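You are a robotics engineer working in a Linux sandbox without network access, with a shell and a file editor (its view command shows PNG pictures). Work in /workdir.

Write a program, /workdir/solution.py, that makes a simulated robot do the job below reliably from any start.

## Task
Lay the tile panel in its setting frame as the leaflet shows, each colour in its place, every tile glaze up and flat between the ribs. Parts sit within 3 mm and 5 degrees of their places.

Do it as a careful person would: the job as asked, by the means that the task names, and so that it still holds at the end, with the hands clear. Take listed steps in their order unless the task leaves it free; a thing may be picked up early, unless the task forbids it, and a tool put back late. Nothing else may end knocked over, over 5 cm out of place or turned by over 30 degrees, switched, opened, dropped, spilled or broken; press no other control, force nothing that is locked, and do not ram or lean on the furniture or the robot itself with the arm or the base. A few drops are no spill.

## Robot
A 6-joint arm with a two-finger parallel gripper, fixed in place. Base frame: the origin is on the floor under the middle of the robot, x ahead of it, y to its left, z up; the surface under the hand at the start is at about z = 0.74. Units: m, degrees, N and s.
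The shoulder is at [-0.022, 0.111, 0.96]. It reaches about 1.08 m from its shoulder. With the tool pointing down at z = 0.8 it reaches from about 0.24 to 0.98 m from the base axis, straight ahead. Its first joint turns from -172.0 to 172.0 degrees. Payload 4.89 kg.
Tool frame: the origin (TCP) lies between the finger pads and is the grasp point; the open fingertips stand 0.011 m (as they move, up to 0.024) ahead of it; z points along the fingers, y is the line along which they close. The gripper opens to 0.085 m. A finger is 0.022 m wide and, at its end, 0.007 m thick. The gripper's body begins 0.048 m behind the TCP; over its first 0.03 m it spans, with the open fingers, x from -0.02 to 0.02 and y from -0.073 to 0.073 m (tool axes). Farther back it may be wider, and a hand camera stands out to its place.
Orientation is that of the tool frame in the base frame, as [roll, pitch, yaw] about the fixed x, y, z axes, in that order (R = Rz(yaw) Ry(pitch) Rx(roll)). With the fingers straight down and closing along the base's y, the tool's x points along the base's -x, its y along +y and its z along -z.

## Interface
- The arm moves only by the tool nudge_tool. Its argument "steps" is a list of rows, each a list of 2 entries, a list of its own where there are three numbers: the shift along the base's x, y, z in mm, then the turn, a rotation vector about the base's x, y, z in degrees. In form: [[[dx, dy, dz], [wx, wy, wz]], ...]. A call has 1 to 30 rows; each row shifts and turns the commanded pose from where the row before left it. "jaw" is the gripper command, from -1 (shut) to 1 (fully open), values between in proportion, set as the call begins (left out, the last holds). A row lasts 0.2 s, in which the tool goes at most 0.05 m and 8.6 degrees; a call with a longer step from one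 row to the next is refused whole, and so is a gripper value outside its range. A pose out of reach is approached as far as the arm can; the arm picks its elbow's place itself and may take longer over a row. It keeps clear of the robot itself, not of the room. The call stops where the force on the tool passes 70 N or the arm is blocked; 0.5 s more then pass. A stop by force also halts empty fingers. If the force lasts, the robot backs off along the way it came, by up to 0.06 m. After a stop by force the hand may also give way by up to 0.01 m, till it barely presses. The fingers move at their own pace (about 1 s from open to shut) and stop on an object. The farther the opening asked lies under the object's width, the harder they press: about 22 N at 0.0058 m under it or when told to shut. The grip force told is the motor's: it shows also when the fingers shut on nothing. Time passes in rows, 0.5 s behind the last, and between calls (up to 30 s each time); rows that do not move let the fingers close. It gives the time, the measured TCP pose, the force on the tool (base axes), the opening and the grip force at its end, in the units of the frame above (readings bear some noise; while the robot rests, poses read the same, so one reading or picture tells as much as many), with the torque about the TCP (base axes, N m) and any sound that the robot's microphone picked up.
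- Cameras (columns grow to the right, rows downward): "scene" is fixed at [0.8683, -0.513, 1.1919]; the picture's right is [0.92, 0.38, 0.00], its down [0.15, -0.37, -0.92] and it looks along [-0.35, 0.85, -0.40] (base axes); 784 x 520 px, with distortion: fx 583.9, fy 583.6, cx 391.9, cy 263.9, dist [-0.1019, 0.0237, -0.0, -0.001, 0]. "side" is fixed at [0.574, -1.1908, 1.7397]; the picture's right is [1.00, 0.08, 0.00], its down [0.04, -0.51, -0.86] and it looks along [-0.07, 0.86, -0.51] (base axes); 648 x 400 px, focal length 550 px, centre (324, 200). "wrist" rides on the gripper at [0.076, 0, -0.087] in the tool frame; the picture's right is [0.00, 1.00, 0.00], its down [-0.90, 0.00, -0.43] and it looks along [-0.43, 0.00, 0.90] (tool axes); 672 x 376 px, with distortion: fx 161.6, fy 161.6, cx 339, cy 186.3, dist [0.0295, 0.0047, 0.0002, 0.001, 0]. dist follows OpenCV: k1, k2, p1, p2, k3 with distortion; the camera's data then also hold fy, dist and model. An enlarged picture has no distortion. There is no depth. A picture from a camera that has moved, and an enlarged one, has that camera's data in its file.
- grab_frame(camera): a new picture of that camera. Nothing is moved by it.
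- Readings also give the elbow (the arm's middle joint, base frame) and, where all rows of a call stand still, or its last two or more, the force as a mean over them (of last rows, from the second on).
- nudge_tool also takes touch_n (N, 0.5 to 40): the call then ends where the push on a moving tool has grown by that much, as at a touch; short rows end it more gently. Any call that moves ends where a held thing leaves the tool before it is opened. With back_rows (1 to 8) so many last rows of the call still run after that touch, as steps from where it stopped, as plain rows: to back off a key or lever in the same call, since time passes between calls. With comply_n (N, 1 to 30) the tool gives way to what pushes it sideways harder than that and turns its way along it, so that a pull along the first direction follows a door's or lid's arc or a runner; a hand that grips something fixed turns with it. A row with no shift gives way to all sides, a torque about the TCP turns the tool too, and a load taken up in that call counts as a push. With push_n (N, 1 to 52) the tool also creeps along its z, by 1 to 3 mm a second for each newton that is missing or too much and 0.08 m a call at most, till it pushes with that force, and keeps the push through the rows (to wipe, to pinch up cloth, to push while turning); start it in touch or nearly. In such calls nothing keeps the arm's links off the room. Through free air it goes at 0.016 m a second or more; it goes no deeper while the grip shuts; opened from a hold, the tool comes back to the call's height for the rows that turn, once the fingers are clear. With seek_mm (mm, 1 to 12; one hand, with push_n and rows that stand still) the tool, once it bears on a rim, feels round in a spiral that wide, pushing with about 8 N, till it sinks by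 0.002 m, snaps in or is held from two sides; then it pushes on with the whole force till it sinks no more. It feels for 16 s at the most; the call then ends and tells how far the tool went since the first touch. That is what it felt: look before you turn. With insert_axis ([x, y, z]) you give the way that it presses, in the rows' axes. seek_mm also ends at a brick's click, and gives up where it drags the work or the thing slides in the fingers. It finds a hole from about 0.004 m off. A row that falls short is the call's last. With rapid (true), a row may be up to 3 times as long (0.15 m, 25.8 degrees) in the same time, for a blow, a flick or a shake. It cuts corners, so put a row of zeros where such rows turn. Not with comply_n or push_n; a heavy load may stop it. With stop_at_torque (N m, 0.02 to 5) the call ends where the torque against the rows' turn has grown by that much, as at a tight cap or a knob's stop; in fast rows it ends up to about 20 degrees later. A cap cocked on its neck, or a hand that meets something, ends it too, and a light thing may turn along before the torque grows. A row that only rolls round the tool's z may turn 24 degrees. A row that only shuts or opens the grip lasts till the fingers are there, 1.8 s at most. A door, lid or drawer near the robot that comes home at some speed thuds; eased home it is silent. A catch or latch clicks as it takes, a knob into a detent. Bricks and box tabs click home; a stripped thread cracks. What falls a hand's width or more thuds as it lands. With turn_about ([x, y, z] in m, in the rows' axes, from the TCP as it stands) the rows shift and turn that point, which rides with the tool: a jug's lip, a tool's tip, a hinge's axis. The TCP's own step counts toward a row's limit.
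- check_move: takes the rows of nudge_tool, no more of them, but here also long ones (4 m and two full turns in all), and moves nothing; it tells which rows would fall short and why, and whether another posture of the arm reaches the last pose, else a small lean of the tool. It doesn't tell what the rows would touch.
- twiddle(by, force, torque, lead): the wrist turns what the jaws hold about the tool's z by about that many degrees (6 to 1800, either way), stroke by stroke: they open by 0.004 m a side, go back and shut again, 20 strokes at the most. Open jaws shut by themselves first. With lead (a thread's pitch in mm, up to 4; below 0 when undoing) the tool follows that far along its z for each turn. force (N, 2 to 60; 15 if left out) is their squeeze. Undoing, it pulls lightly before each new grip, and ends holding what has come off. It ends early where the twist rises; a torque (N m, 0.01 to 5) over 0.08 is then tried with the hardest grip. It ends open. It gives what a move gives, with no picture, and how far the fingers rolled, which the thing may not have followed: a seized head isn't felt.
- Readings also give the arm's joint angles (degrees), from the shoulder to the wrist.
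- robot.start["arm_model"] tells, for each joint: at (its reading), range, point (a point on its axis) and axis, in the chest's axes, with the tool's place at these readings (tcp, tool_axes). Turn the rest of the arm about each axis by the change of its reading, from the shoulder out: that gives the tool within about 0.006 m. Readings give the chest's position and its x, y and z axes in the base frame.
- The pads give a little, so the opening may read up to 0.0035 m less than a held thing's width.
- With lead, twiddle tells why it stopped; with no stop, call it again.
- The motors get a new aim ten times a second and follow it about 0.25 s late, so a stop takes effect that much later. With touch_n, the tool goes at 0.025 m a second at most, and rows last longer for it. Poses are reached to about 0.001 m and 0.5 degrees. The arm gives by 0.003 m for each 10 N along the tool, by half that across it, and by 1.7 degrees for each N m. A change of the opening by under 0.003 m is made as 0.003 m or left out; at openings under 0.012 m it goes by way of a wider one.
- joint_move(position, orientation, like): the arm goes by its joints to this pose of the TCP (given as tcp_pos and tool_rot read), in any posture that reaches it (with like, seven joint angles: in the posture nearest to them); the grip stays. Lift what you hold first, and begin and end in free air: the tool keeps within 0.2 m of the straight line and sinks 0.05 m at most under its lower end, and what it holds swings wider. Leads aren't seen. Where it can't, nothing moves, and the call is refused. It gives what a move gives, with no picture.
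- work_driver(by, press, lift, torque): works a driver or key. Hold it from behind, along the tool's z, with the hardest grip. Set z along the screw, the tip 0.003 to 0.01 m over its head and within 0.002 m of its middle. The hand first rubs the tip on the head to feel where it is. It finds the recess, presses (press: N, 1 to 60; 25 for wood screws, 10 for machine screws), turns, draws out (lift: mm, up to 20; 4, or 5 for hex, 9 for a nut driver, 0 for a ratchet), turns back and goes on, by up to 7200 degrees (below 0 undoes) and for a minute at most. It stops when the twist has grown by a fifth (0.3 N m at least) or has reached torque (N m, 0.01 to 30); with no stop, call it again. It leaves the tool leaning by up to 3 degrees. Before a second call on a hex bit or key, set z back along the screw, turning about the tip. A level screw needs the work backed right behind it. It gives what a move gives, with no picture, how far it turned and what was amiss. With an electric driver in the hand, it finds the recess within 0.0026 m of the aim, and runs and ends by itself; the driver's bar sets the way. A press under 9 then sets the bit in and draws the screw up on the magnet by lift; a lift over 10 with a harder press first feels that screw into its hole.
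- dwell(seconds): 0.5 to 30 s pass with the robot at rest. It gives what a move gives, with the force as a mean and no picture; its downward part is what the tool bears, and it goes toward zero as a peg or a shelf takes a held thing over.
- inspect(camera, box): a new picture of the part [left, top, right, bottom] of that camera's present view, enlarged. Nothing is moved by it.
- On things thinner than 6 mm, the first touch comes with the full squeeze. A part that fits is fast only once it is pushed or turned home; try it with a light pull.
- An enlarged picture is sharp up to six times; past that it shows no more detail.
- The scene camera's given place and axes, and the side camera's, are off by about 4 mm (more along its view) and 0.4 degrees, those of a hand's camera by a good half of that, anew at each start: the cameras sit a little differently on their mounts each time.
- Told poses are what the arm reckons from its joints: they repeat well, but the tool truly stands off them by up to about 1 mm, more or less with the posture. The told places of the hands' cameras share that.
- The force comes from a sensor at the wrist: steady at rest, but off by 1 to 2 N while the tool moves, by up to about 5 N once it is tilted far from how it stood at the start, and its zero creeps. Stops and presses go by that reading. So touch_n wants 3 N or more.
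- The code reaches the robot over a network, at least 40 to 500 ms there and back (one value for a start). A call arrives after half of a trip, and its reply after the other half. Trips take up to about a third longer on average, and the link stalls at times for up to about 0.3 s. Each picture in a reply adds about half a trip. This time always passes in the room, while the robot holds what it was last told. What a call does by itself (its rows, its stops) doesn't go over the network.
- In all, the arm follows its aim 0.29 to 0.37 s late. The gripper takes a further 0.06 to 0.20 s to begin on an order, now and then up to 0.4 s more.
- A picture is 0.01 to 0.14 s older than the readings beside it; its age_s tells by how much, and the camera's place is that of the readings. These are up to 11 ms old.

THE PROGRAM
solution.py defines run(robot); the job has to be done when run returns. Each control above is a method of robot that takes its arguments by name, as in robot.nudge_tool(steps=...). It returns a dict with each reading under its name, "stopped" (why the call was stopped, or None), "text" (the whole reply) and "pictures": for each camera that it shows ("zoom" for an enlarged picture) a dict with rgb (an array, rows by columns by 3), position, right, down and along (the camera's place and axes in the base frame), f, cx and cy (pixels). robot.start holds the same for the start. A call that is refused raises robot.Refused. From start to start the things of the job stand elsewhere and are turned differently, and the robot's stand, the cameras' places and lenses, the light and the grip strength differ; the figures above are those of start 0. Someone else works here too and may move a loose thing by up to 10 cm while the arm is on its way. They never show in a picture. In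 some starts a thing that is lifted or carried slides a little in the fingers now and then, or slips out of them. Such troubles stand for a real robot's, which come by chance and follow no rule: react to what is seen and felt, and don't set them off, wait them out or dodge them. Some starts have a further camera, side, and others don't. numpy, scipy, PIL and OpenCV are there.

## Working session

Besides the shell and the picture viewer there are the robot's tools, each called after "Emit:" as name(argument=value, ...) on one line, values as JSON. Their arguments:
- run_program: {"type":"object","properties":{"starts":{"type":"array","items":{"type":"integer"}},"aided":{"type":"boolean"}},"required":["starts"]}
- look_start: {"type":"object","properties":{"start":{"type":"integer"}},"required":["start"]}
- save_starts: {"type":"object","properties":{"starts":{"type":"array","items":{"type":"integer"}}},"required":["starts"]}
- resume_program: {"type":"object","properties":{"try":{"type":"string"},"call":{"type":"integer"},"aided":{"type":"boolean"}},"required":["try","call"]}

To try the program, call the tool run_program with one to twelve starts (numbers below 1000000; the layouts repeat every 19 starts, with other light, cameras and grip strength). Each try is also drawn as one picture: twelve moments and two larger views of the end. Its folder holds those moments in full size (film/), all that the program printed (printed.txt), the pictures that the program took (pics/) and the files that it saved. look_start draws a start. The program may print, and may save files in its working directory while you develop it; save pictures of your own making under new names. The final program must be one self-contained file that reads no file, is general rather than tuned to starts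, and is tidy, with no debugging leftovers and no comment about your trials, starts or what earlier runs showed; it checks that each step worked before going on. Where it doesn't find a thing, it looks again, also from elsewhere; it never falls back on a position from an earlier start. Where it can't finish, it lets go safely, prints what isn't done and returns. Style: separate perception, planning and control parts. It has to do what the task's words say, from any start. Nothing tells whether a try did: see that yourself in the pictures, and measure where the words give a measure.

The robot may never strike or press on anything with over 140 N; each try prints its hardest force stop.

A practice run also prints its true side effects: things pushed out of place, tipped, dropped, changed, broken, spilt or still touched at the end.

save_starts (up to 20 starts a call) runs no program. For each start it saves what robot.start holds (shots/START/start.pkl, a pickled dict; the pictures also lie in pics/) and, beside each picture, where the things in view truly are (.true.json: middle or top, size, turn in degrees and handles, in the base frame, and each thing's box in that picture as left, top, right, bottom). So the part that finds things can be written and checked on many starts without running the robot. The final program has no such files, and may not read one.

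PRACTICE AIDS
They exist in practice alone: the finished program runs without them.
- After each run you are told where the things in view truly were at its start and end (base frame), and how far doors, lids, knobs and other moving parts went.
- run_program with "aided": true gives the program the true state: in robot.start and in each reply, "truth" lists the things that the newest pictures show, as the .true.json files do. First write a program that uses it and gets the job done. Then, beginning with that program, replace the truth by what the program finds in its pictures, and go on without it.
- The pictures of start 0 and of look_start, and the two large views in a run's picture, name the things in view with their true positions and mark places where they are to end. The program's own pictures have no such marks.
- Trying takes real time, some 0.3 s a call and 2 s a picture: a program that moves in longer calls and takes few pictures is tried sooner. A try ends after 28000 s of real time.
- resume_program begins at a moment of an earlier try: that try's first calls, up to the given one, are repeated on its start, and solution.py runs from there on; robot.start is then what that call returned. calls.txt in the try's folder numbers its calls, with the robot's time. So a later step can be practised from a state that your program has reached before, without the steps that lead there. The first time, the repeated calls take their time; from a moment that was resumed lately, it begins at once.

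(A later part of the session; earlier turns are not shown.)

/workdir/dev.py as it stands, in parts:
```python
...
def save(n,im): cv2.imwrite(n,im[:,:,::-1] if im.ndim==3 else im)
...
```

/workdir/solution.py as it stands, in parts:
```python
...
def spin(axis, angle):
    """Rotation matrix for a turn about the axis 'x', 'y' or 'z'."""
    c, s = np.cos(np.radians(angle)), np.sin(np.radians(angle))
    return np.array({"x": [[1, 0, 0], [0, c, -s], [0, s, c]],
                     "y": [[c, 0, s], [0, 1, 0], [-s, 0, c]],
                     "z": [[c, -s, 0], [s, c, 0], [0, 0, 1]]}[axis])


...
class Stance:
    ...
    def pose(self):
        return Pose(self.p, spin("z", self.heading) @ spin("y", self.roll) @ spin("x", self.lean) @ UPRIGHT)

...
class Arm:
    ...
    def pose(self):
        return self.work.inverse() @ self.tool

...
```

View /workdir/v/end020.png

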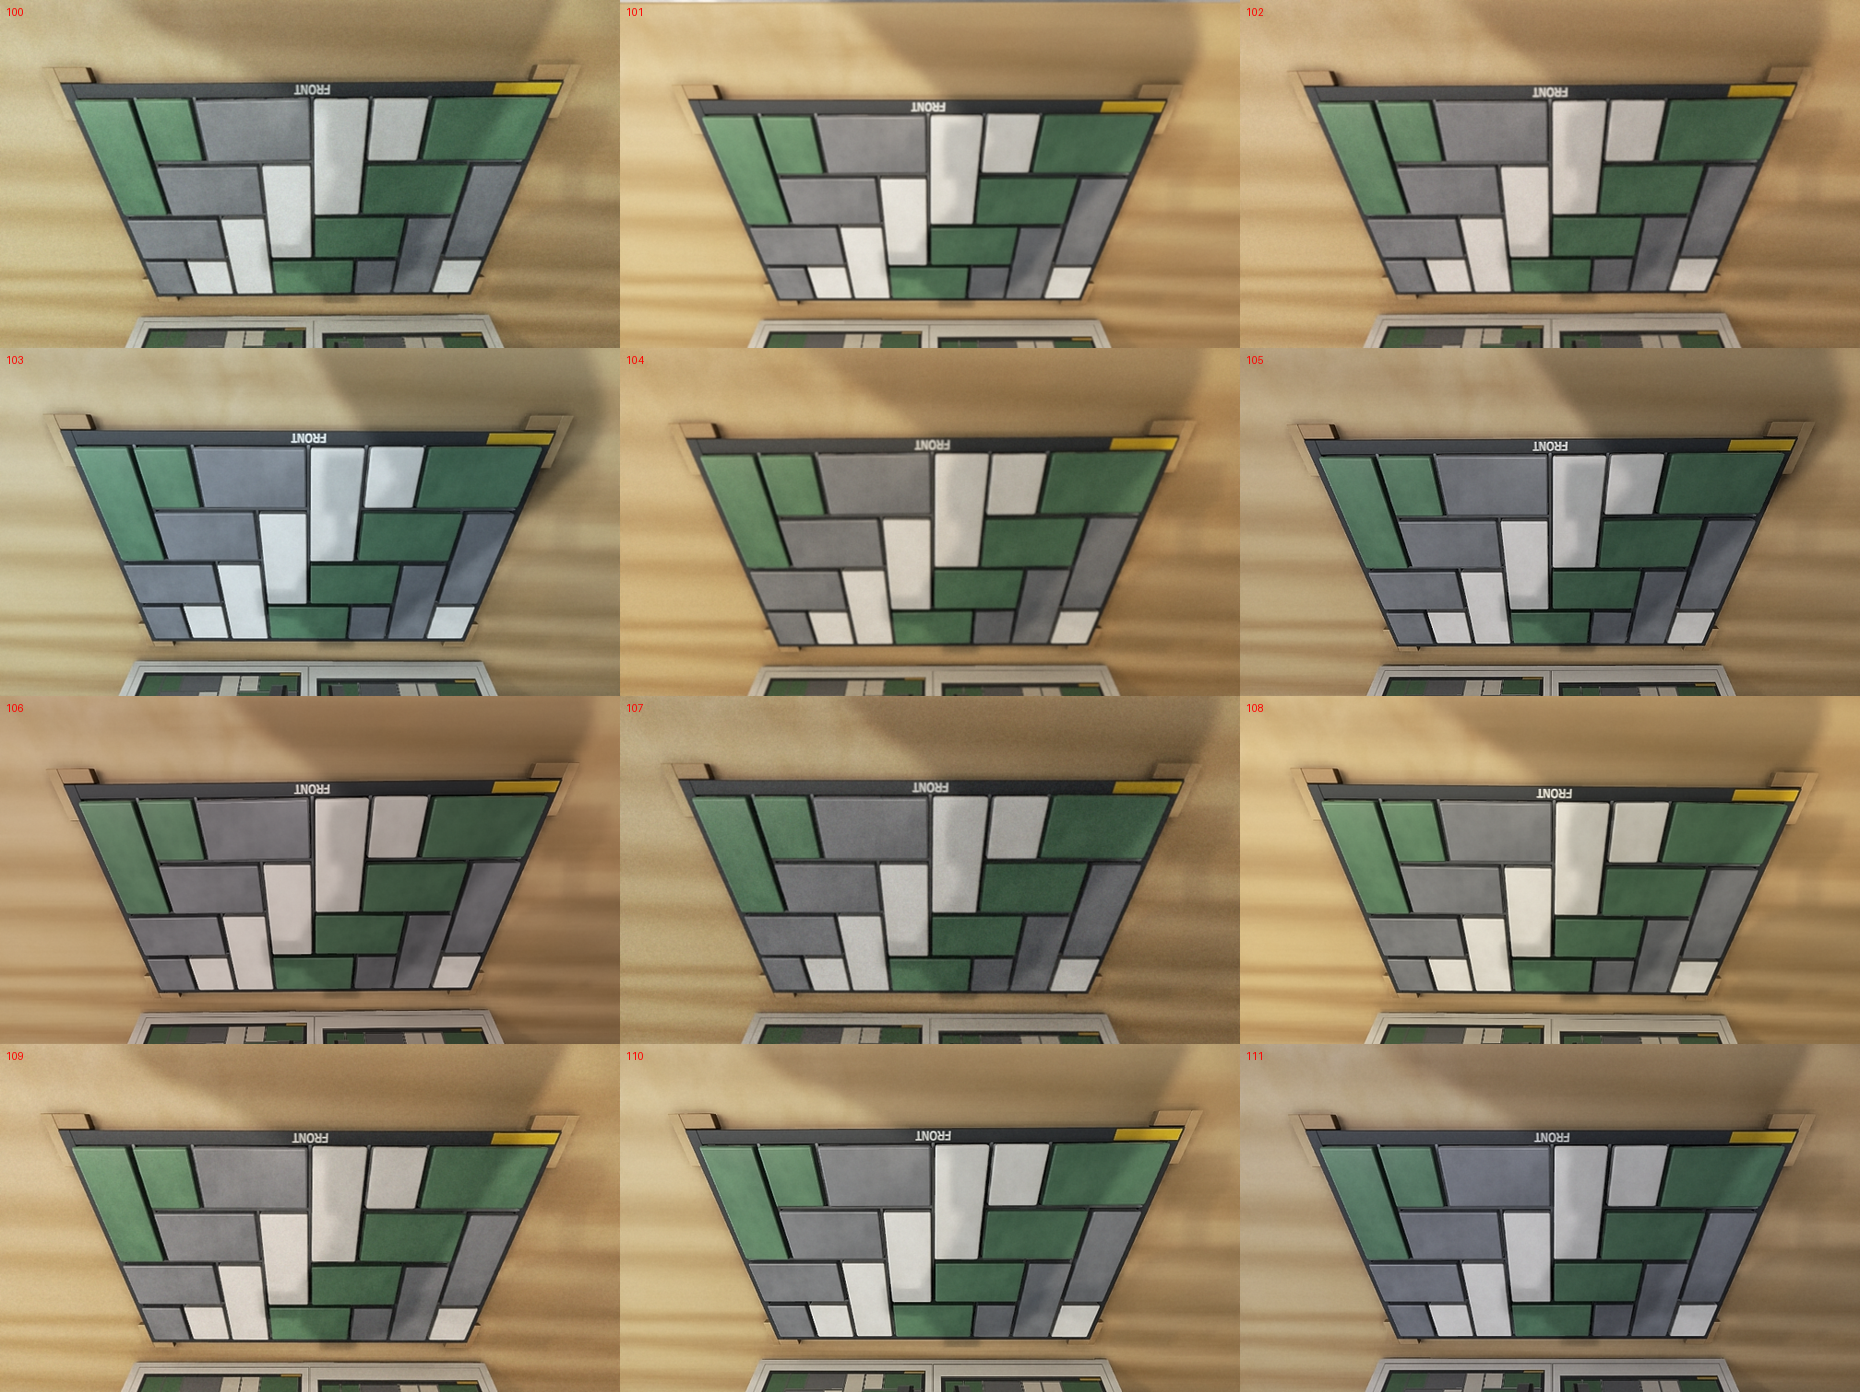

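View /workdir/runs/020_start104/film.png

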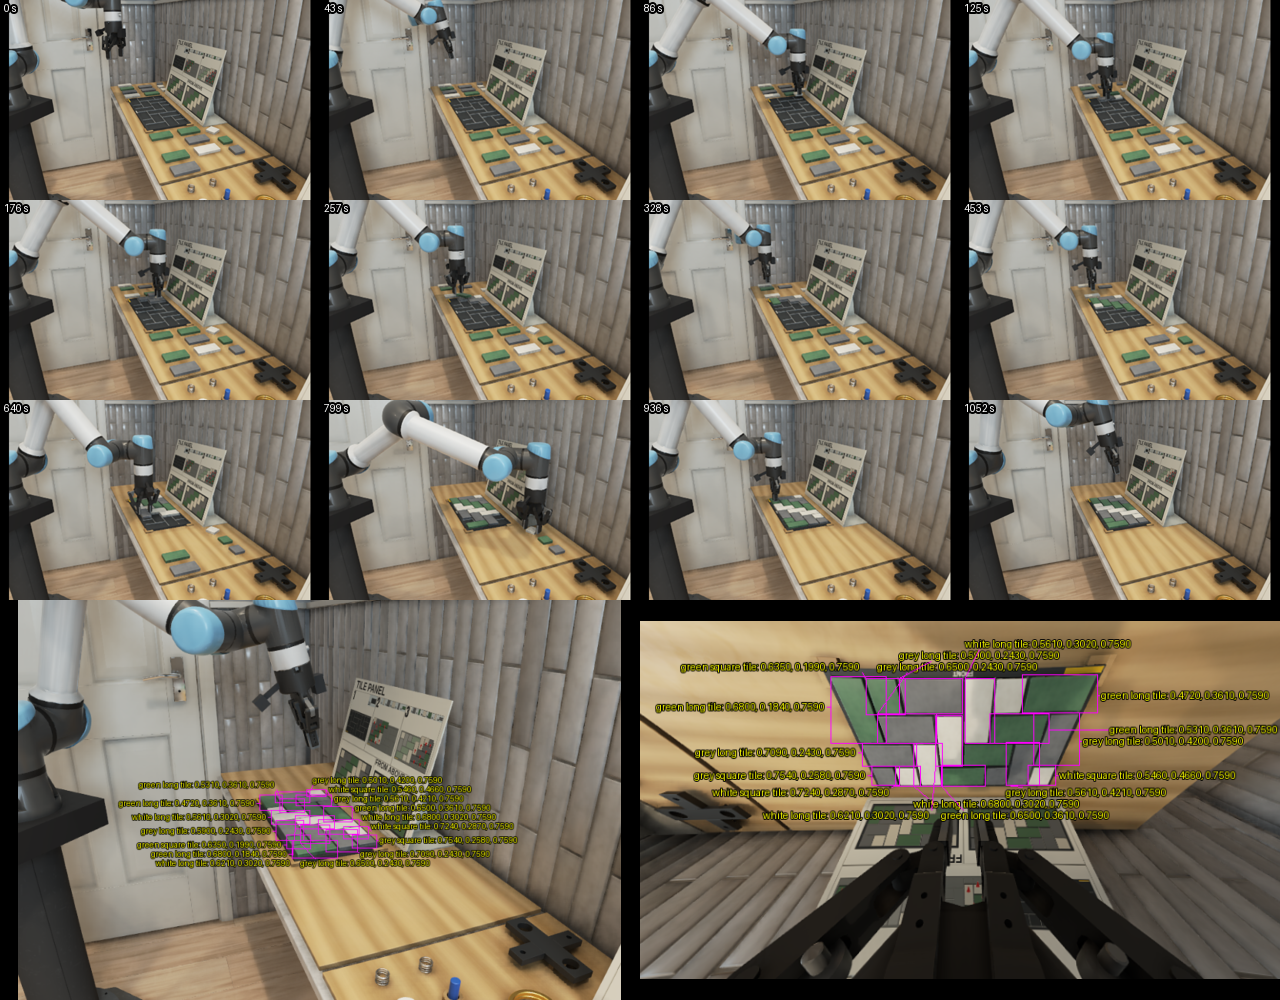

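Emit:
run_program(starts=[112,113,114,115,116,117,118], aided=false)

```text
start 112: the program ran to its end; ended at 881 s after 495 calls; force stops 0; side effects: none; picture: runs/021_start112/film.png
truly, at the start (base frame, m): green long tile middle [0.52, 0.48, 0.754], turned 45.0 degrees; grey long tile middle [0.395, 0.449, 0.754], turned 45.0 degrees; white square tile middle [0.51, 0.617, 0.754], turned 45.0 degrees; green long tile middle [0.855, -0.01, 0.754], turned 45.0 degrees; grey long tile middle [0.902, -0.057, 0.754], turned 45.0 degrees; white square tile middle [0.94, 0.196, 0.754], turned -48.0 degrees; green long tile middle [0.349, 0.496, 0.754], turned 45.0 degrees; grey square tile middle [1.022, 0.105, 0.754], turned 45.0 degrees; white long tile middle [0.302, 0.542, 0.754], turned 45.0 degrees; green long tile middle [0.754, 0.065, 0.754], turned -31.0 degrees; grey long tile middle [0.886, 0.114, 0.754], turned 45.0 degrees; white long tile middle [0.933, 0.067, 0.754], turned 45.0 degrees; grey long tile middle [0.473, 0.527, 0.754], turned 45.0 degrees; white long tile middle [0.442, 0.402, 0.754], turned 45.0 degrees; green square tile middle [0.976, 0.151, 0.754], turned 45.0 degrees; grey long tile middle [0.426, 0.574, 0.754], turned 45.0 degrees
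truly, at the end (base frame, m): green long tile middle [0.507, 0.326, 0.759], turned -45.0 degrees; grey long tile middle [0.596, 0.386, 0.759], turned 45.0 degrees; white square tile middle [0.581, 0.43, 0.759], turned 45.0 degrees; green long tile middle [0.685, 0.327, 0.759], turned 135.0 degrees; grey long tile middle [0.685, 0.207, 0.759], turned 135.0 degrees; white square tile middle [0.552, 0.281, 0.759], turned -45.0 degrees; green long tile middle [0.566, 0.326, 0.759], turned 135.0 degrees; grey square tile middle [0.789, 0.222, 0.759], turned 45.0 degrees; white long tile middle [0.715, 0.267, 0.759], turned 45.0 degrees; green long tile middle [0.715, 0.148, 0.759], turned 45.0 degrees; grey long tile middle [0.626, 0.208, 0.759], turned 136.0 degrees; white long tile middle [0.656, 0.267, 0.759], turned 45.0 degrees; grey long tile middle [0.537, 0.386, 0.759], turned 45.0 degrees; white long tile middle [0.596, 0.267, 0.759], turned 45.0 degrees; green square tile middle [0.67, 0.163, 0.759], turned 45.0 degrees; grey long tile middle [0.745, 0.207, 0.759], turned -45.0 degrees

start 113: the program ran to its end; ended at 795 s after 485 calls; force stops 0; side effects: none; picture: runs/021_start113/film.png
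truly, at the start (base frame, m): green long tile middle [0.484, 0.586, 0.754], turned 45.0 degrees; grey long tile middle [0.36, 0.555, 0.754], turned 45.0 degrees; white square tile middle [0.474, 0.723, 0.754], turned 45.0 degrees; green long tile middle [0.82, 0.096, 0.754], turned 45.0 degrees; grey long tile middle [0.866, 0.049, 0.754], turned 45.0 degrees; white square tile middle [0.895, 0.303, 0.754], turned 45.0 degrees; green long tile middle [0.313, 0.602, 0.754], turned 45.0 degrees; grey square tile middle [0.987, 0.211, 0.754], turned 45.0 degrees; white long tile middle [0.266, 0.648, 0.754], turned 45.0 degrees; green long tile middle [0.725, 0.204, 0.754], turned 43.0 degrees; grey long tile middle [0.851, 0.22, 0.754], turned 45.0 degrees; white long tile middle [0.916, 0.166, 0.754], turned 118.0 degrees; grey long tile middle [0.438, 0.633, 0.754], turned 45.0 degrees; white long tile middle [0.406, 0.508, 0.754], turned 45.0 degrees; green square tile middle [0.941, 0.257, 0.754], turned 45.0 degrees; grey long tile middle [0.391, 0.68, 0.754], turned 45.0 degrees
truly, at the end (base frame, m): green long tile middle [0.471, 0.432, 0.759], turned -45.0 degrees; grey long tile middle [0.501, 0.492, 0.759], turned 45.0 degrees; white square tile middle [0.546, 0.537, 0.759], turned 45.0 degrees; green long tile middle [0.68, 0.254, 0.759], turned 45.0 degrees; grey long tile middle [0.65, 0.313, 0.759], turned 135.0 degrees; white square tile middle [0.724, 0.358, 0.759], turned -45.0 degrees; green long tile middle [0.531, 0.432, 0.759], turned 135.0 degrees; grey square tile middle [0.754, 0.329, 0.759], turned 46.0 degrees; white long tile middle [0.62, 0.373, 0.759], turned 45.0 degrees; green long tile middle [0.591, 0.433, 0.759], turned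 -45.0 degrees; grey long tile middle [0.591, 0.314, 0.759], turned -45.0 degrees; white long tile middle [0.68, 0.373, 0.759], turned 45.0 degrees; grey long tile middle [0.561, 0.492, 0.759], turned 45.0 degrees; white long tile middle [0.561, 0.373, 0.759], turned 45.0 degrees; green square tile middle [0.635, 0.269, 0.759], turned 45.0 degrees; grey long tile middle [0.71, 0.313, 0.759], turned -45.0 degrees

start 114: the program ran to its end; ended at 1024 s after 484 calls; force stops 0; side effects: none; picture: runs/021_start114/film.png
truly, at the start (base frame, m): green long tile middle [0.365, 0.549, 0.754], turned -142.0 degrees; grey long tile middle [0.254, 0.52, 0.754], turned 45.0 degrees; white square tile middle [0.368, 0.688, 0.754], turned 45.0 degrees; green long tile middle [0.713, 0.06, 0.754], turned 45.0 degrees; grey long tile middle [0.76, 0.013, 0.754], turned 45.0 degrees; white square tile middle [0.789, 0.267, 0.754], turned 45.0 degrees; green long tile middle [0.207, 0.566, 0.754], turned 45.0 degrees; grey square tile middle [0.889, 0.161, 0.754], turned 136.0 degrees; white long tile middle [0.161, 0.613, 0.754], turned 45.0 degrees; green long tile middle [0.62, 0.153, 0.754], turned 45.0 degrees; grey long tile middle [0.745, 0.185, 0.754], turned 45.0 degrees; white long tile middle [0.791, 0.138, 0.754], turned 45.0 degrees; grey long tile middle [0.332, 0.598, 0.754], turned 45.0 degrees; white long tile middle [0.301, 0.473, 0.754], turned 45.0 degrees; green square tile middle [0.835, 0.221, 0.754], turned 45.0 degrees; grey long tile middle [0.285, 0.644, 0.754], turned 45.0 degrees
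truly, at the end (base frame, m): green long tile middle [0.366, 0.396, 0.759], turned 135.0 degrees; grey long tile middle [0.395, 0.457, 0.759], turned 45.0 degrees; white square tile middle [0.44, 0.501, 0.759], turned 45.0 degrees; green long tile middle [0.574, 0.219, 0.759], turned 45.0 degrees; grey long tile middle [0.544, 0.278, 0.759], turned 135.0 degrees; white square tile middle [0.618, 0.322, 0.759], turned -45.0 degrees; green long tile middle [0.425, 0.397, 0.759], turned 134.0 degrees; grey square tile middle [0.648, 0.293, 0.759], turned 135.0 degrees; white long tile middle [0.574, 0.338, 0.759], turned 45.0 degrees; green long tile middle [0.544, 0.397, 0.759], turned 135.0 degrees; grey long tile middle [0.484, 0.278, 0.759], turned 135.0 degrees; white long tile middle [0.515, 0.337, 0.759], turned 45.0 degrees; grey long tile middle [0.455, 0.457, 0.759], turned 45.0 degrees; white long tile middle [0.455, 0.337, 0.759], turned 45.0 degrees; green square tile middle [0.529, 0.233, 0.759], turned 46.0 degrees; grey long tile middle [0.603, 0.278, 0.759], turned 135.0 degrees

start 115: the program ran to its end; ended at 820 s after 498 calls; force stops 0; side effects: none; picture: runs/021_start115/film.png
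truly, at the start (base frame, m): green long tile middle [0.484, 0.657, 0.754], turned 45.0 degrees; grey long tile middle [0.348, 0.628, 0.754], turned 39.0 degrees; white square tile middle [0.474, 0.794, 0.754], turned 45.0 degrees; green long tile middle [0.82, 0.166, 0.754], turned 45.0 degrees; grey long tile middle [0.866, 0.12, 0.754], turned 45.0 degrees; white square tile middle [0.895, 0.374, 0.754], turned 45.0 degrees; green long tile middle [0.313, 0.673, 0.754], turned 45.0 degrees; grey square tile middle [0.987, 0.282, 0.754], turned 45.0 degrees; white long tile middle [0.266, 0.719, 0.754], turned 45.0 degrees; green long tile middle [0.726, 0.26, 0.754], turned 45.0 degrees; grey long tile middle [0.856, 0.299, 0.754], turned -129.0 degrees; white long tile middle [0.897, 0.244, 0.754], turned 45.0 degrees; grey long tile middle [0.428, 0.704, 0.754], turned 54.0 degrees; white long tile middle [0.406, 0.579, 0.754], turned 45.0 degrees; green square tile middle [0.941, 0.328, 0.754], turned 45.0 degrees; grey long tile middle [0.391, 0.75, 0.754], turned 45.0 degrees
truly, at the end (base frame, m): green long tile middle [0.472, 0.503, 0.759], turned -45.0 degrees; grey long tile middle [0.502, 0.562, 0.759], turned 45.0 degrees; white square tile middle [0.546, 0.607, 0.759], turned 45.0 degrees; green long tile middle [0.68, 0.325, 0.759], turned 45.0 degrees; grey long tile middle [0.65, 0.384, 0.759], turned -45.0 degrees; white square tile middle [0.724, 0.429, 0.759], turned -45.0 degrees; green long tile middle [0.532, 0.503, 0.759], turned -45.0 degrees; grey square tile middle [0.754, 0.4, 0.759], turned 45.0 degrees; white long tile middle [0.68, 0.444, 0.759], turned 45.0 degrees; green long tile middle [0.65, 0.503, 0.759], turned 135.0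 degrees; grey long tile middle [0.59, 0.384, 0.759], turned -45.0 degrees; white long tile middle [0.621, 0.443, 0.759], turned 45.0 degrees; grey long tile middle [0.561, 0.562, 0.759], turned 45.0 degrees; white long tile middle [0.561, 0.444, 0.759], turned 45.0 degrees; green square tile middle [0.635, 0.339, 0.759], turned 45.0 degrees; grey long tile middle [0.709, 0.384, 0.759], turned -45.0 degrees

start 116: the program ran to its end; ended at 992 s after 532 calls; force stops 0; side effects: none; picture: runs/021_start116/film.png
truly, at the start (base frame, m): green long tile middle [0.555, 0.516, 0.754], turned 45.0 degrees; grey long tile middle [0.431, 0.484, 0.754], turned 45.0 degrees; white square tile middle [0.545, 0.653, 0.754], turned 45.0 degrees; green long tile middle [0.89, 0.025, 0.754], turned 45.0 degrees; grey long tile middle [0.937, -0.022, 0.754], turned 45.0 degrees; white square tile middle [0.977, 0.245, 0.754], turned 17.0 degrees; green long tile middle [0.384, 0.531, 0.754], turned 45.0 degrees; grey square tile middle [1.058, 0.14, 0.754], turned 45.0 degrees; white long tile middle [0.337, 0.578, 0.754], turned 45.0 degrees; green long tile middle [0.797, 0.118, 0.754], turned 45.0 degrees; grey long tile middle [0.921, 0.149, 0.754], turned 45.0 degrees; white long tile middle [0.968, 0.103, 0.754], turned 45.0 degrees; grey long tile middle [0.508, 0.562, 0.754], turned 45.0 degrees; white long tile middle [0.477, 0.438, 0.754], turned 45.0 degrees; green square tile middle [1.012, 0.186, 0.754], turned 45.0 degrees; grey long tile middle [0.462, 0.609, 0.754], turned 45.0 degrees
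truly, at the end (base frame, m): green long tile middle [0.543, 0.362, 0.759], turned -44.0 degrees; grey long tile middle [0.572, 0.421, 0.759], turned 45.0 degrees; white square tile middle [0.616, 0.465, 0.759], turned 45.0 degrees; green long tile middle [0.75, 0.184, 0.759], turned 45.0 degrees; grey long tile middle [0.72, 0.243, 0.759], turned 135.0 degrees; white square tile middle [0.795, 0.287, 0.759], turned -45.0 degrees; green long tile middle [0.602, 0.361, 0.759], turned 135.0 degrees; grey square tile middle [0.825, 0.258, 0.759], turned 45.0 degrees; white long tile middle [0.75, 0.302, 0.759], turned 45.0 degrees; green long tile middle [0.721, 0.361, 0.759], turned -45.0 degrees; grey long tile middle [0.661, 0.243, 0.759], turned 135.0 degrees; white long tile middle [0.691, 0.302, 0.759], turned 45.0 degrees; grey long tile middle [0.632, 0.421, 0.759], turned 45.0 degrees; white long tile middle [0.631, 0.302, 0.759], turned 45.0 degrees; green square tile middle [0.707, 0.198, 0.759], turned 45.0 degrees; grey long tile middle [0.779, 0.243, 0.759], turned 135.0 degrees

start 117: the program ran to its end; ended at 925 s after 477 calls; force stops 0; side effects: none; picture: runs/021_start117/film.png
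truly, at the start (base frame, m): green long tile middle [0.449, 0.551, 0.754], turned 45.0 degrees; grey long tile middle [0.325, 0.52, 0.754], turned 45.0 degrees; white square tile middle [0.439, 0.688, 0.754], turned 45.0 degrees; green long tile middle [0.784, 0.06, 0.754], turned 45.0 degrees; grey long tile middle [0.831, 0.013, 0.754], turned 45.0 degrees; white square tile middle [0.86, 0.267, 0.754], turned 45.0 degrees; green long tile middle [0.278, 0.566, 0.754], turned 45.0 degrees; grey square tile middle [0.952, 0.175, 0.754], turned 45.0 degrees; white long tile middle [0.231, 0.613, 0.754], turned 45.0 degrees; green long tile middle [0.707, 0.161, 0.754], turned -73.0 degrees; grey long tile middle [0.815, 0.185, 0.754], turned 45.0 degrees; white long tile middle [0.862, 0.138, 0.754], turned 45.0 degrees; grey long tile middle [0.402, 0.598, 0.754], turned 45.0 degrees; white long tile middle [0.371, 0.473, 0.754], turned 45.0 degrees; green square tile middle [0.906, 0.221, 0.754], turned 45.0 degrees; grey long tile middle [0.356, 0.644, 0.754], turned 45.0 degrees
truly, at the end (base frame, m): green long tile middle [0.437, 0.397, 0.759], turned -45.0 degrees; grey long tile middle [0.467, 0.456, 0.759], turned 45.0 degrees; white square tile middle [0.511, 0.501, 0.759], turned 45.0 degrees; green long tile middle [0.614, 0.397, 0.759], turned 135.0 degrees; grey long tile middle [0.614, 0.278, 0.759], turned 135.0 degrees; white square tile middle [0.689, 0.323, 0.759], turned -45.0 degrees; green long tile middle [0.496, 0.396, 0.759], turned -45.0 degrees; grey square tile middle [0.719, 0.292, 0.759], turned 46.0 degrees; white long tile middle [0.645, 0.338, 0.759], turned 45.0 degrees; green long tile middle [0.644, 0.219, 0.759], turned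 -135.0 degrees; grey long tile middle [0.556, 0.278, 0.759], turned 135.0 degrees; white long tile middle [0.585, 0.338, 0.759], turned 45.0 degrees; grey long tile middle [0.525, 0.456, 0.759], turned 45.0 degrees; white long tile middle [0.526, 0.338, 0.759], turned 45.0 degrees; green square tile middle [0.599, 0.234, 0.759], turned 45.0 degrees; grey long tile middle [0.674, 0.278, 0.759], turned -45.0 degrees

start 118: the program ran to its end; ended at 1236 s after 649 calls; force stops 0; side effects: none; picture: runs/021_start118/film.png
truly, at the start (base frame, m): green long tile middle [0.52, 0.48, 0.754], turned 45.0 degrees; grey long tile middle [0.395, 0.449, 0.754], turned 45.0 degrees; white square tile middle [0.51, 0.617, 0.754], turned 45.0 degrees; green long tile middle [0.855, -0.011, 0.754], turned 45.0 degrees; grey long tile middle [0.902, -0.057, 0.754], turned 45.0 degrees; white square tile middle [0.931, 0.179, 0.754], turned 133.0 degrees; green long tile middle [0.349, 0.496, 0.754], turned 45.0 degrees; grey square tile middle [1.032, 0.086, 0.754], turned 51.0 degrees; white long tile middle [0.302, 0.542, 0.754], turned 45.0 degrees; green long tile middle [0.762, 0.083, 0.754], turned 45.0 degrees; grey long tile middle [0.886, 0.114, 0.754], turned 45.0 degrees; white long tile middle [0.933, 0.067, 0.754], turned 45.0 degrees; grey long tile middle [0.473, 0.527, 0.754], turned 45.0 degrees; white long tile middle [0.442, 0.402, 0.754], turned 45.0 degrees; green square tile middle [0.977, 0.151, 0.754], turned 45.0 degrees; grey long tile middle [0.429, 0.59, 0.754], turned 104.0 degrees
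truly, at the end (base frame, m): green long tile middle [0.507, 0.326, 0.759], turned 135.0 degrees; grey long tile middle [0.537, 0.385, 0.759], turned 45.0 degrees; white square tile middle [0.581, 0.43, 0.759], turned 45.0 degrees; green long tile middle [0.685, 0.326, 0.759], turned 135.0 degrees; grey long tile middle [0.685, 0.207, 0.759], turned 135.0 degrees; white square tile middle [0.551, 0.282, 0.759], turned 135.0 degrees; green long tile middle [0.567, 0.326, 0.759], turned -45.0 degrees; grey square tile middle [0.789, 0.222, 0.759], turned 46.0 degrees; white long tile middle [0.715, 0.267, 0.759], turned -135.0 degrees; green long tile middle [0.715, 0.148, 0.759], turned 45.0 degrees; grey long tile middle [0.626, 0.207, 0.759], turned 135.0 degrees; white long tile middle [0.656, 0.267, 0.759], turned 45.0 degrees; grey long tile middle [0.597, 0.385, 0.759], turned 45.0 degrees; white long tile middle [0.597, 0.267, 0.759], turned 45.0 degrees; green square tile middle [0.671, 0.163, 0.759], turned 45.0 degrees; grey long tile middle [0.744, 0.207, 0.759], turned 135.0 degrees
A grey long tile slipped from the fingers.
A green long tile slipped from the fingers.
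A green long tile slipped from the fingers.
A green long tile slipped from the fingers.
A green long tile slipped from the fingers.
A white long tile slipped from the fingers.
A grey long tile slipped from the fingers.
```

```bash
cd /workdir && python3 - <<'E'
import glob, numpy as np, lib
from PIL import Image, ImageDraw
kinds="green long,grey long,white square,green long,grey long,white square,green long,grey square,white long,green long,grey long,white long,grey long,white long,green square,grey long".split(",")
D={
100:"366 397 396 457 440 501 573 219 544 278 618 323 425 396 648 293 574 338 544 397 484 278 514 337 455 456 455 337 529 233 603 279",
101:"507 325 537 386 581 431 715 148 685 207 759 252 567 326 789 223 715 267 686 326 626 207 656 267 597 385 596 267 671 163 744 207",
102:"436 326 526 386 511 431 644 148 615 207 689 252 496 326 719 222 644 267 615 327 555 207 585 267 467 386 525 267 599 163 674 208",
103:"472 220 502 280 546 324 680 42 650 101 724 145 531 220 754 117 680 161 650 220 591 101 620 161 561 280 561 161 635 57 710 101",
104:"472 361 561 421 546 466 680 184 650 243 724 287 531 361 754 258 680 302 650 361 590 243 621 302 501 420 561 302 635 199 709 243",
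105:"506 255 537 316 582 360 715 78 626 136 759 181 567 255 789 152 715 197 685 255 685 137 656 196 596 315 596 196 670 93 745 137",
106:"436 326 466 386 511 430 644 148 615 208 689 252 496 326 719 222 644 267 615 326 556 207 585 267 526 386 525 267 599 163 674 207",
107:"543 361 572 422 617 466 751 183 721 243 795 287 602 361 825 257 750 302 721 362 661 243 691 302 632 421 632 302 706 198 780 243",
108:"578 397 608 456 652 501 786 219 756 278 830 323 638 397 860 293 726 338 756 397 696 278 786 337 667 456 667 337 741 234 816 278",
109:"471 432 502 492 546 536 680 254 650 313 516 388 531 432 754 328 620 373 650 432 591 313 680 373 561 492 561 372 636 269 709 313",
110:"472 432 502 492 547 536 680 254 650 313 724 358 531 432 754 329 679 373 650 432 591 314 621 373 561 492 561 373 635 269 709 313",
111:"330 362 360 421 404 466 508 362 508 243 374 317 390 362 464 406 538 302 538 184 449 243 479 303 419 421 419 302 494 198 569 243",
112:"507 326 596 386 581 430 685 327 685 207 552 281 566 326 789 222 715 267 715 148 626 208 656 267 537 386 596 267 670 163 745 207",
113:"471 432 501 492 546 537 680 254 650 313 724 358 531 432 754 329 620 373 591 433 591 314 680 373 561 492 561 373 635 269 710 313",
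114:"366 396 395 457 440 501 574 219 544 278 618 322 425 397 648 293 574 338 544 397 484 278 515 337 455 457 455 337 529 233 603 278",
115:"472 503 502 562 546 607 680 325 650 384 724 429 532 503 754 400 680 444 650 503 590 384 621 443 561 562 561 444 635 339 709 384",
116:"543 362 572 421 616 465 750 184 720 243 795 287 602 361 825 258 750 302 721 361 661 243 691 302 632 421 631 302 707 198 779 243",
117:"437 397 467 456 511 501 614 397 614 278 689 323 496 396 719 292 645 338 644 219 556 278 585 338 525 456 526 338 599 234 674 278",
118:"507 326 537 385 581 430 685 326 685 207 551 282 567 326 789 222 715 267 715 148 626 207 656 267 597 385 597 267 671 163 744 207"}
R=lib.spin("z",-45)[:2,:2]
P=np.array([R@p.pose.p[:2]*1000 for p in lib.PLACES]); K=[p.kind for p in lib.PLACES]
for s,t in D.items():
    X=np.array(t.split(),float).reshape(-1,2)
    o=X[14]-P[K.index("green square")]
    for _ in range(2):
        idx=[min((j for j in range(19) if K[j]==k),key=lambda j:np.linalg.norm(P[j]+o-x)) for k,x in zip(kinds,X)]
        o=(X-P[idx]).mean(0)
    print(s,"distinct",len(set(idx)),"max off mm %.1f"%np.linalg.norm(X-P[idx]-o,axis=1).max())
ims=[]
for s in range(112,119):
    f=sorted(glob.glob(f'runs/021_start{s}/pics/*_zoom.png'))[-1]
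    im=Image.open(f).convert('RGB'); w=620; im=im.resize((w,int(im.height*w/im.width)))
    ImageDraw.Draw(im).text((6,6),str(s),fill=(255,0,0)); ims.append(im)
h=max(i.height for i in ims)
M=Image.new('RGB',(620*3,h*3))
for k,i in enumerate(ims): M.paste(i,((k%3)*620,(k//3)*h))
M.save('v/end021.png')
E
grep -c slipped runs/02[01]_start*/printed.txt; grep -L xxxx runs/02[01]_start*/printed.txt | wc -l; grep -h "Not done" runs/02[01]_start*/printed.txt; md5sum solution.py runs/021_start118/solution.py runs/020_start100/solution.py
```

```text
100 distinct 16 max off mm 0.9
101 distinct 16 max off mm 1.2
102 distinct 16 max off mm 0.9
103 distinct 16 max off mm 1.0
104 distinct 16 max off mm 1.0
105 distinct 16 max off mm 1.2
106 distinct 16 max off mm 0.9
107 distinct 16 max off mm 1.1
108 distinct 16 max off mm 0.7
109 distinct 16 max off mm 0.9
110 distinct 16 max off mm 0.9
111 distinct 16 max off mm 1.2
112 distinct 16 max off mm 0.8
113 distinct 16 max off mm 0.9
114 distinct 16 max off mm 0.9
115 distinct 16 max off mm 1.0
116 distinct 16 max off mm 1.3
117 distinct 16 max off mm 1.0
118 distinct 16 max off mm 0.9
runs/020_start100/printed.txt:1
runs/020_start101/printed.txt:0
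runs/020_start102/printed.txt:0
runs/020_start103/printed.txt:2
runs/020_start104/printed.txt:5
runs/020_start105/printed.txt:5
runs/020_start106/printed.txt:0
runs/020_start107/printed.txt:0
runs/020_start108/printed.txt:0
runs/020_start109/printed.txt:0
runs/020_start110/printed.txt:1
runs/020_start111/printed.txt:0
runs/021_start112/printed.txt:0
runs/021_start113/printed.txt:0
runs/021_start114/printed.txt:0
runs/021_start115/printed.txt:0
runs/021_start116/printed.txt:0
runs/021_start117/printed.txt:0
runs/021_start118/printed.txt:7
19
229356aaf0af8ac5c0207b424d83ee2a  solution.py
229356aaf0af8ac5c0207b424d83ee2a  runs/021_start118/solution.py
229356aaf0af8ac5c0207b424d83ee2a  runs/020_start100/solution.py
```

View /workdir/v/end021.png

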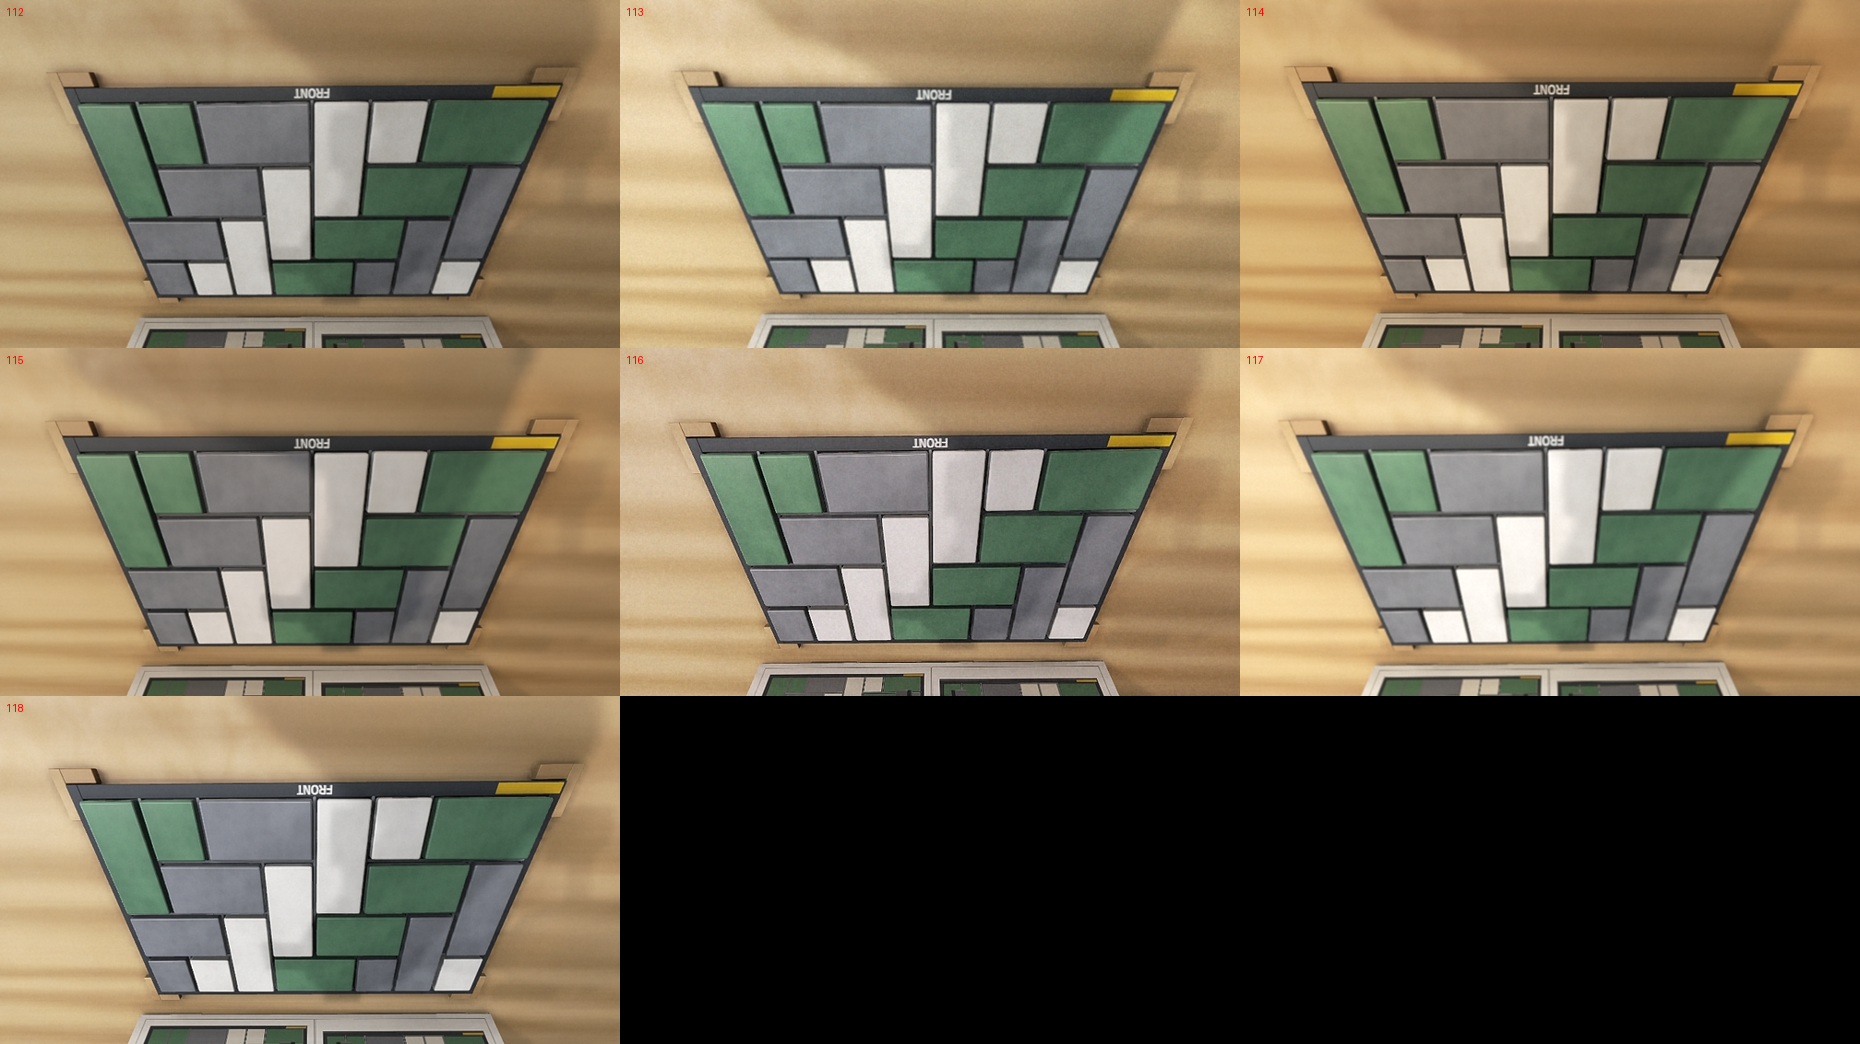

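View /workdir/runs/021_start118/film.png

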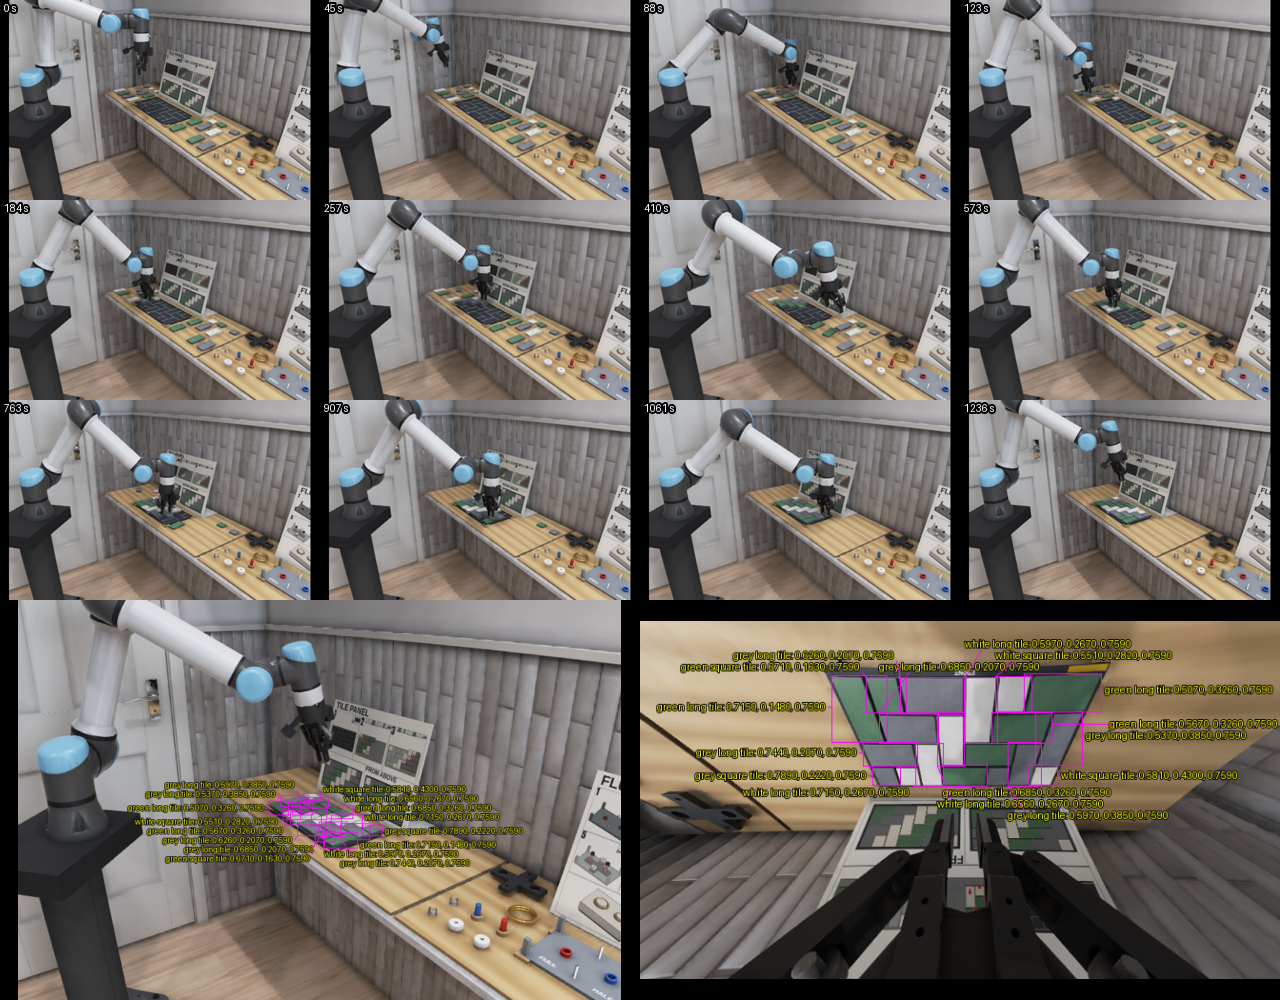

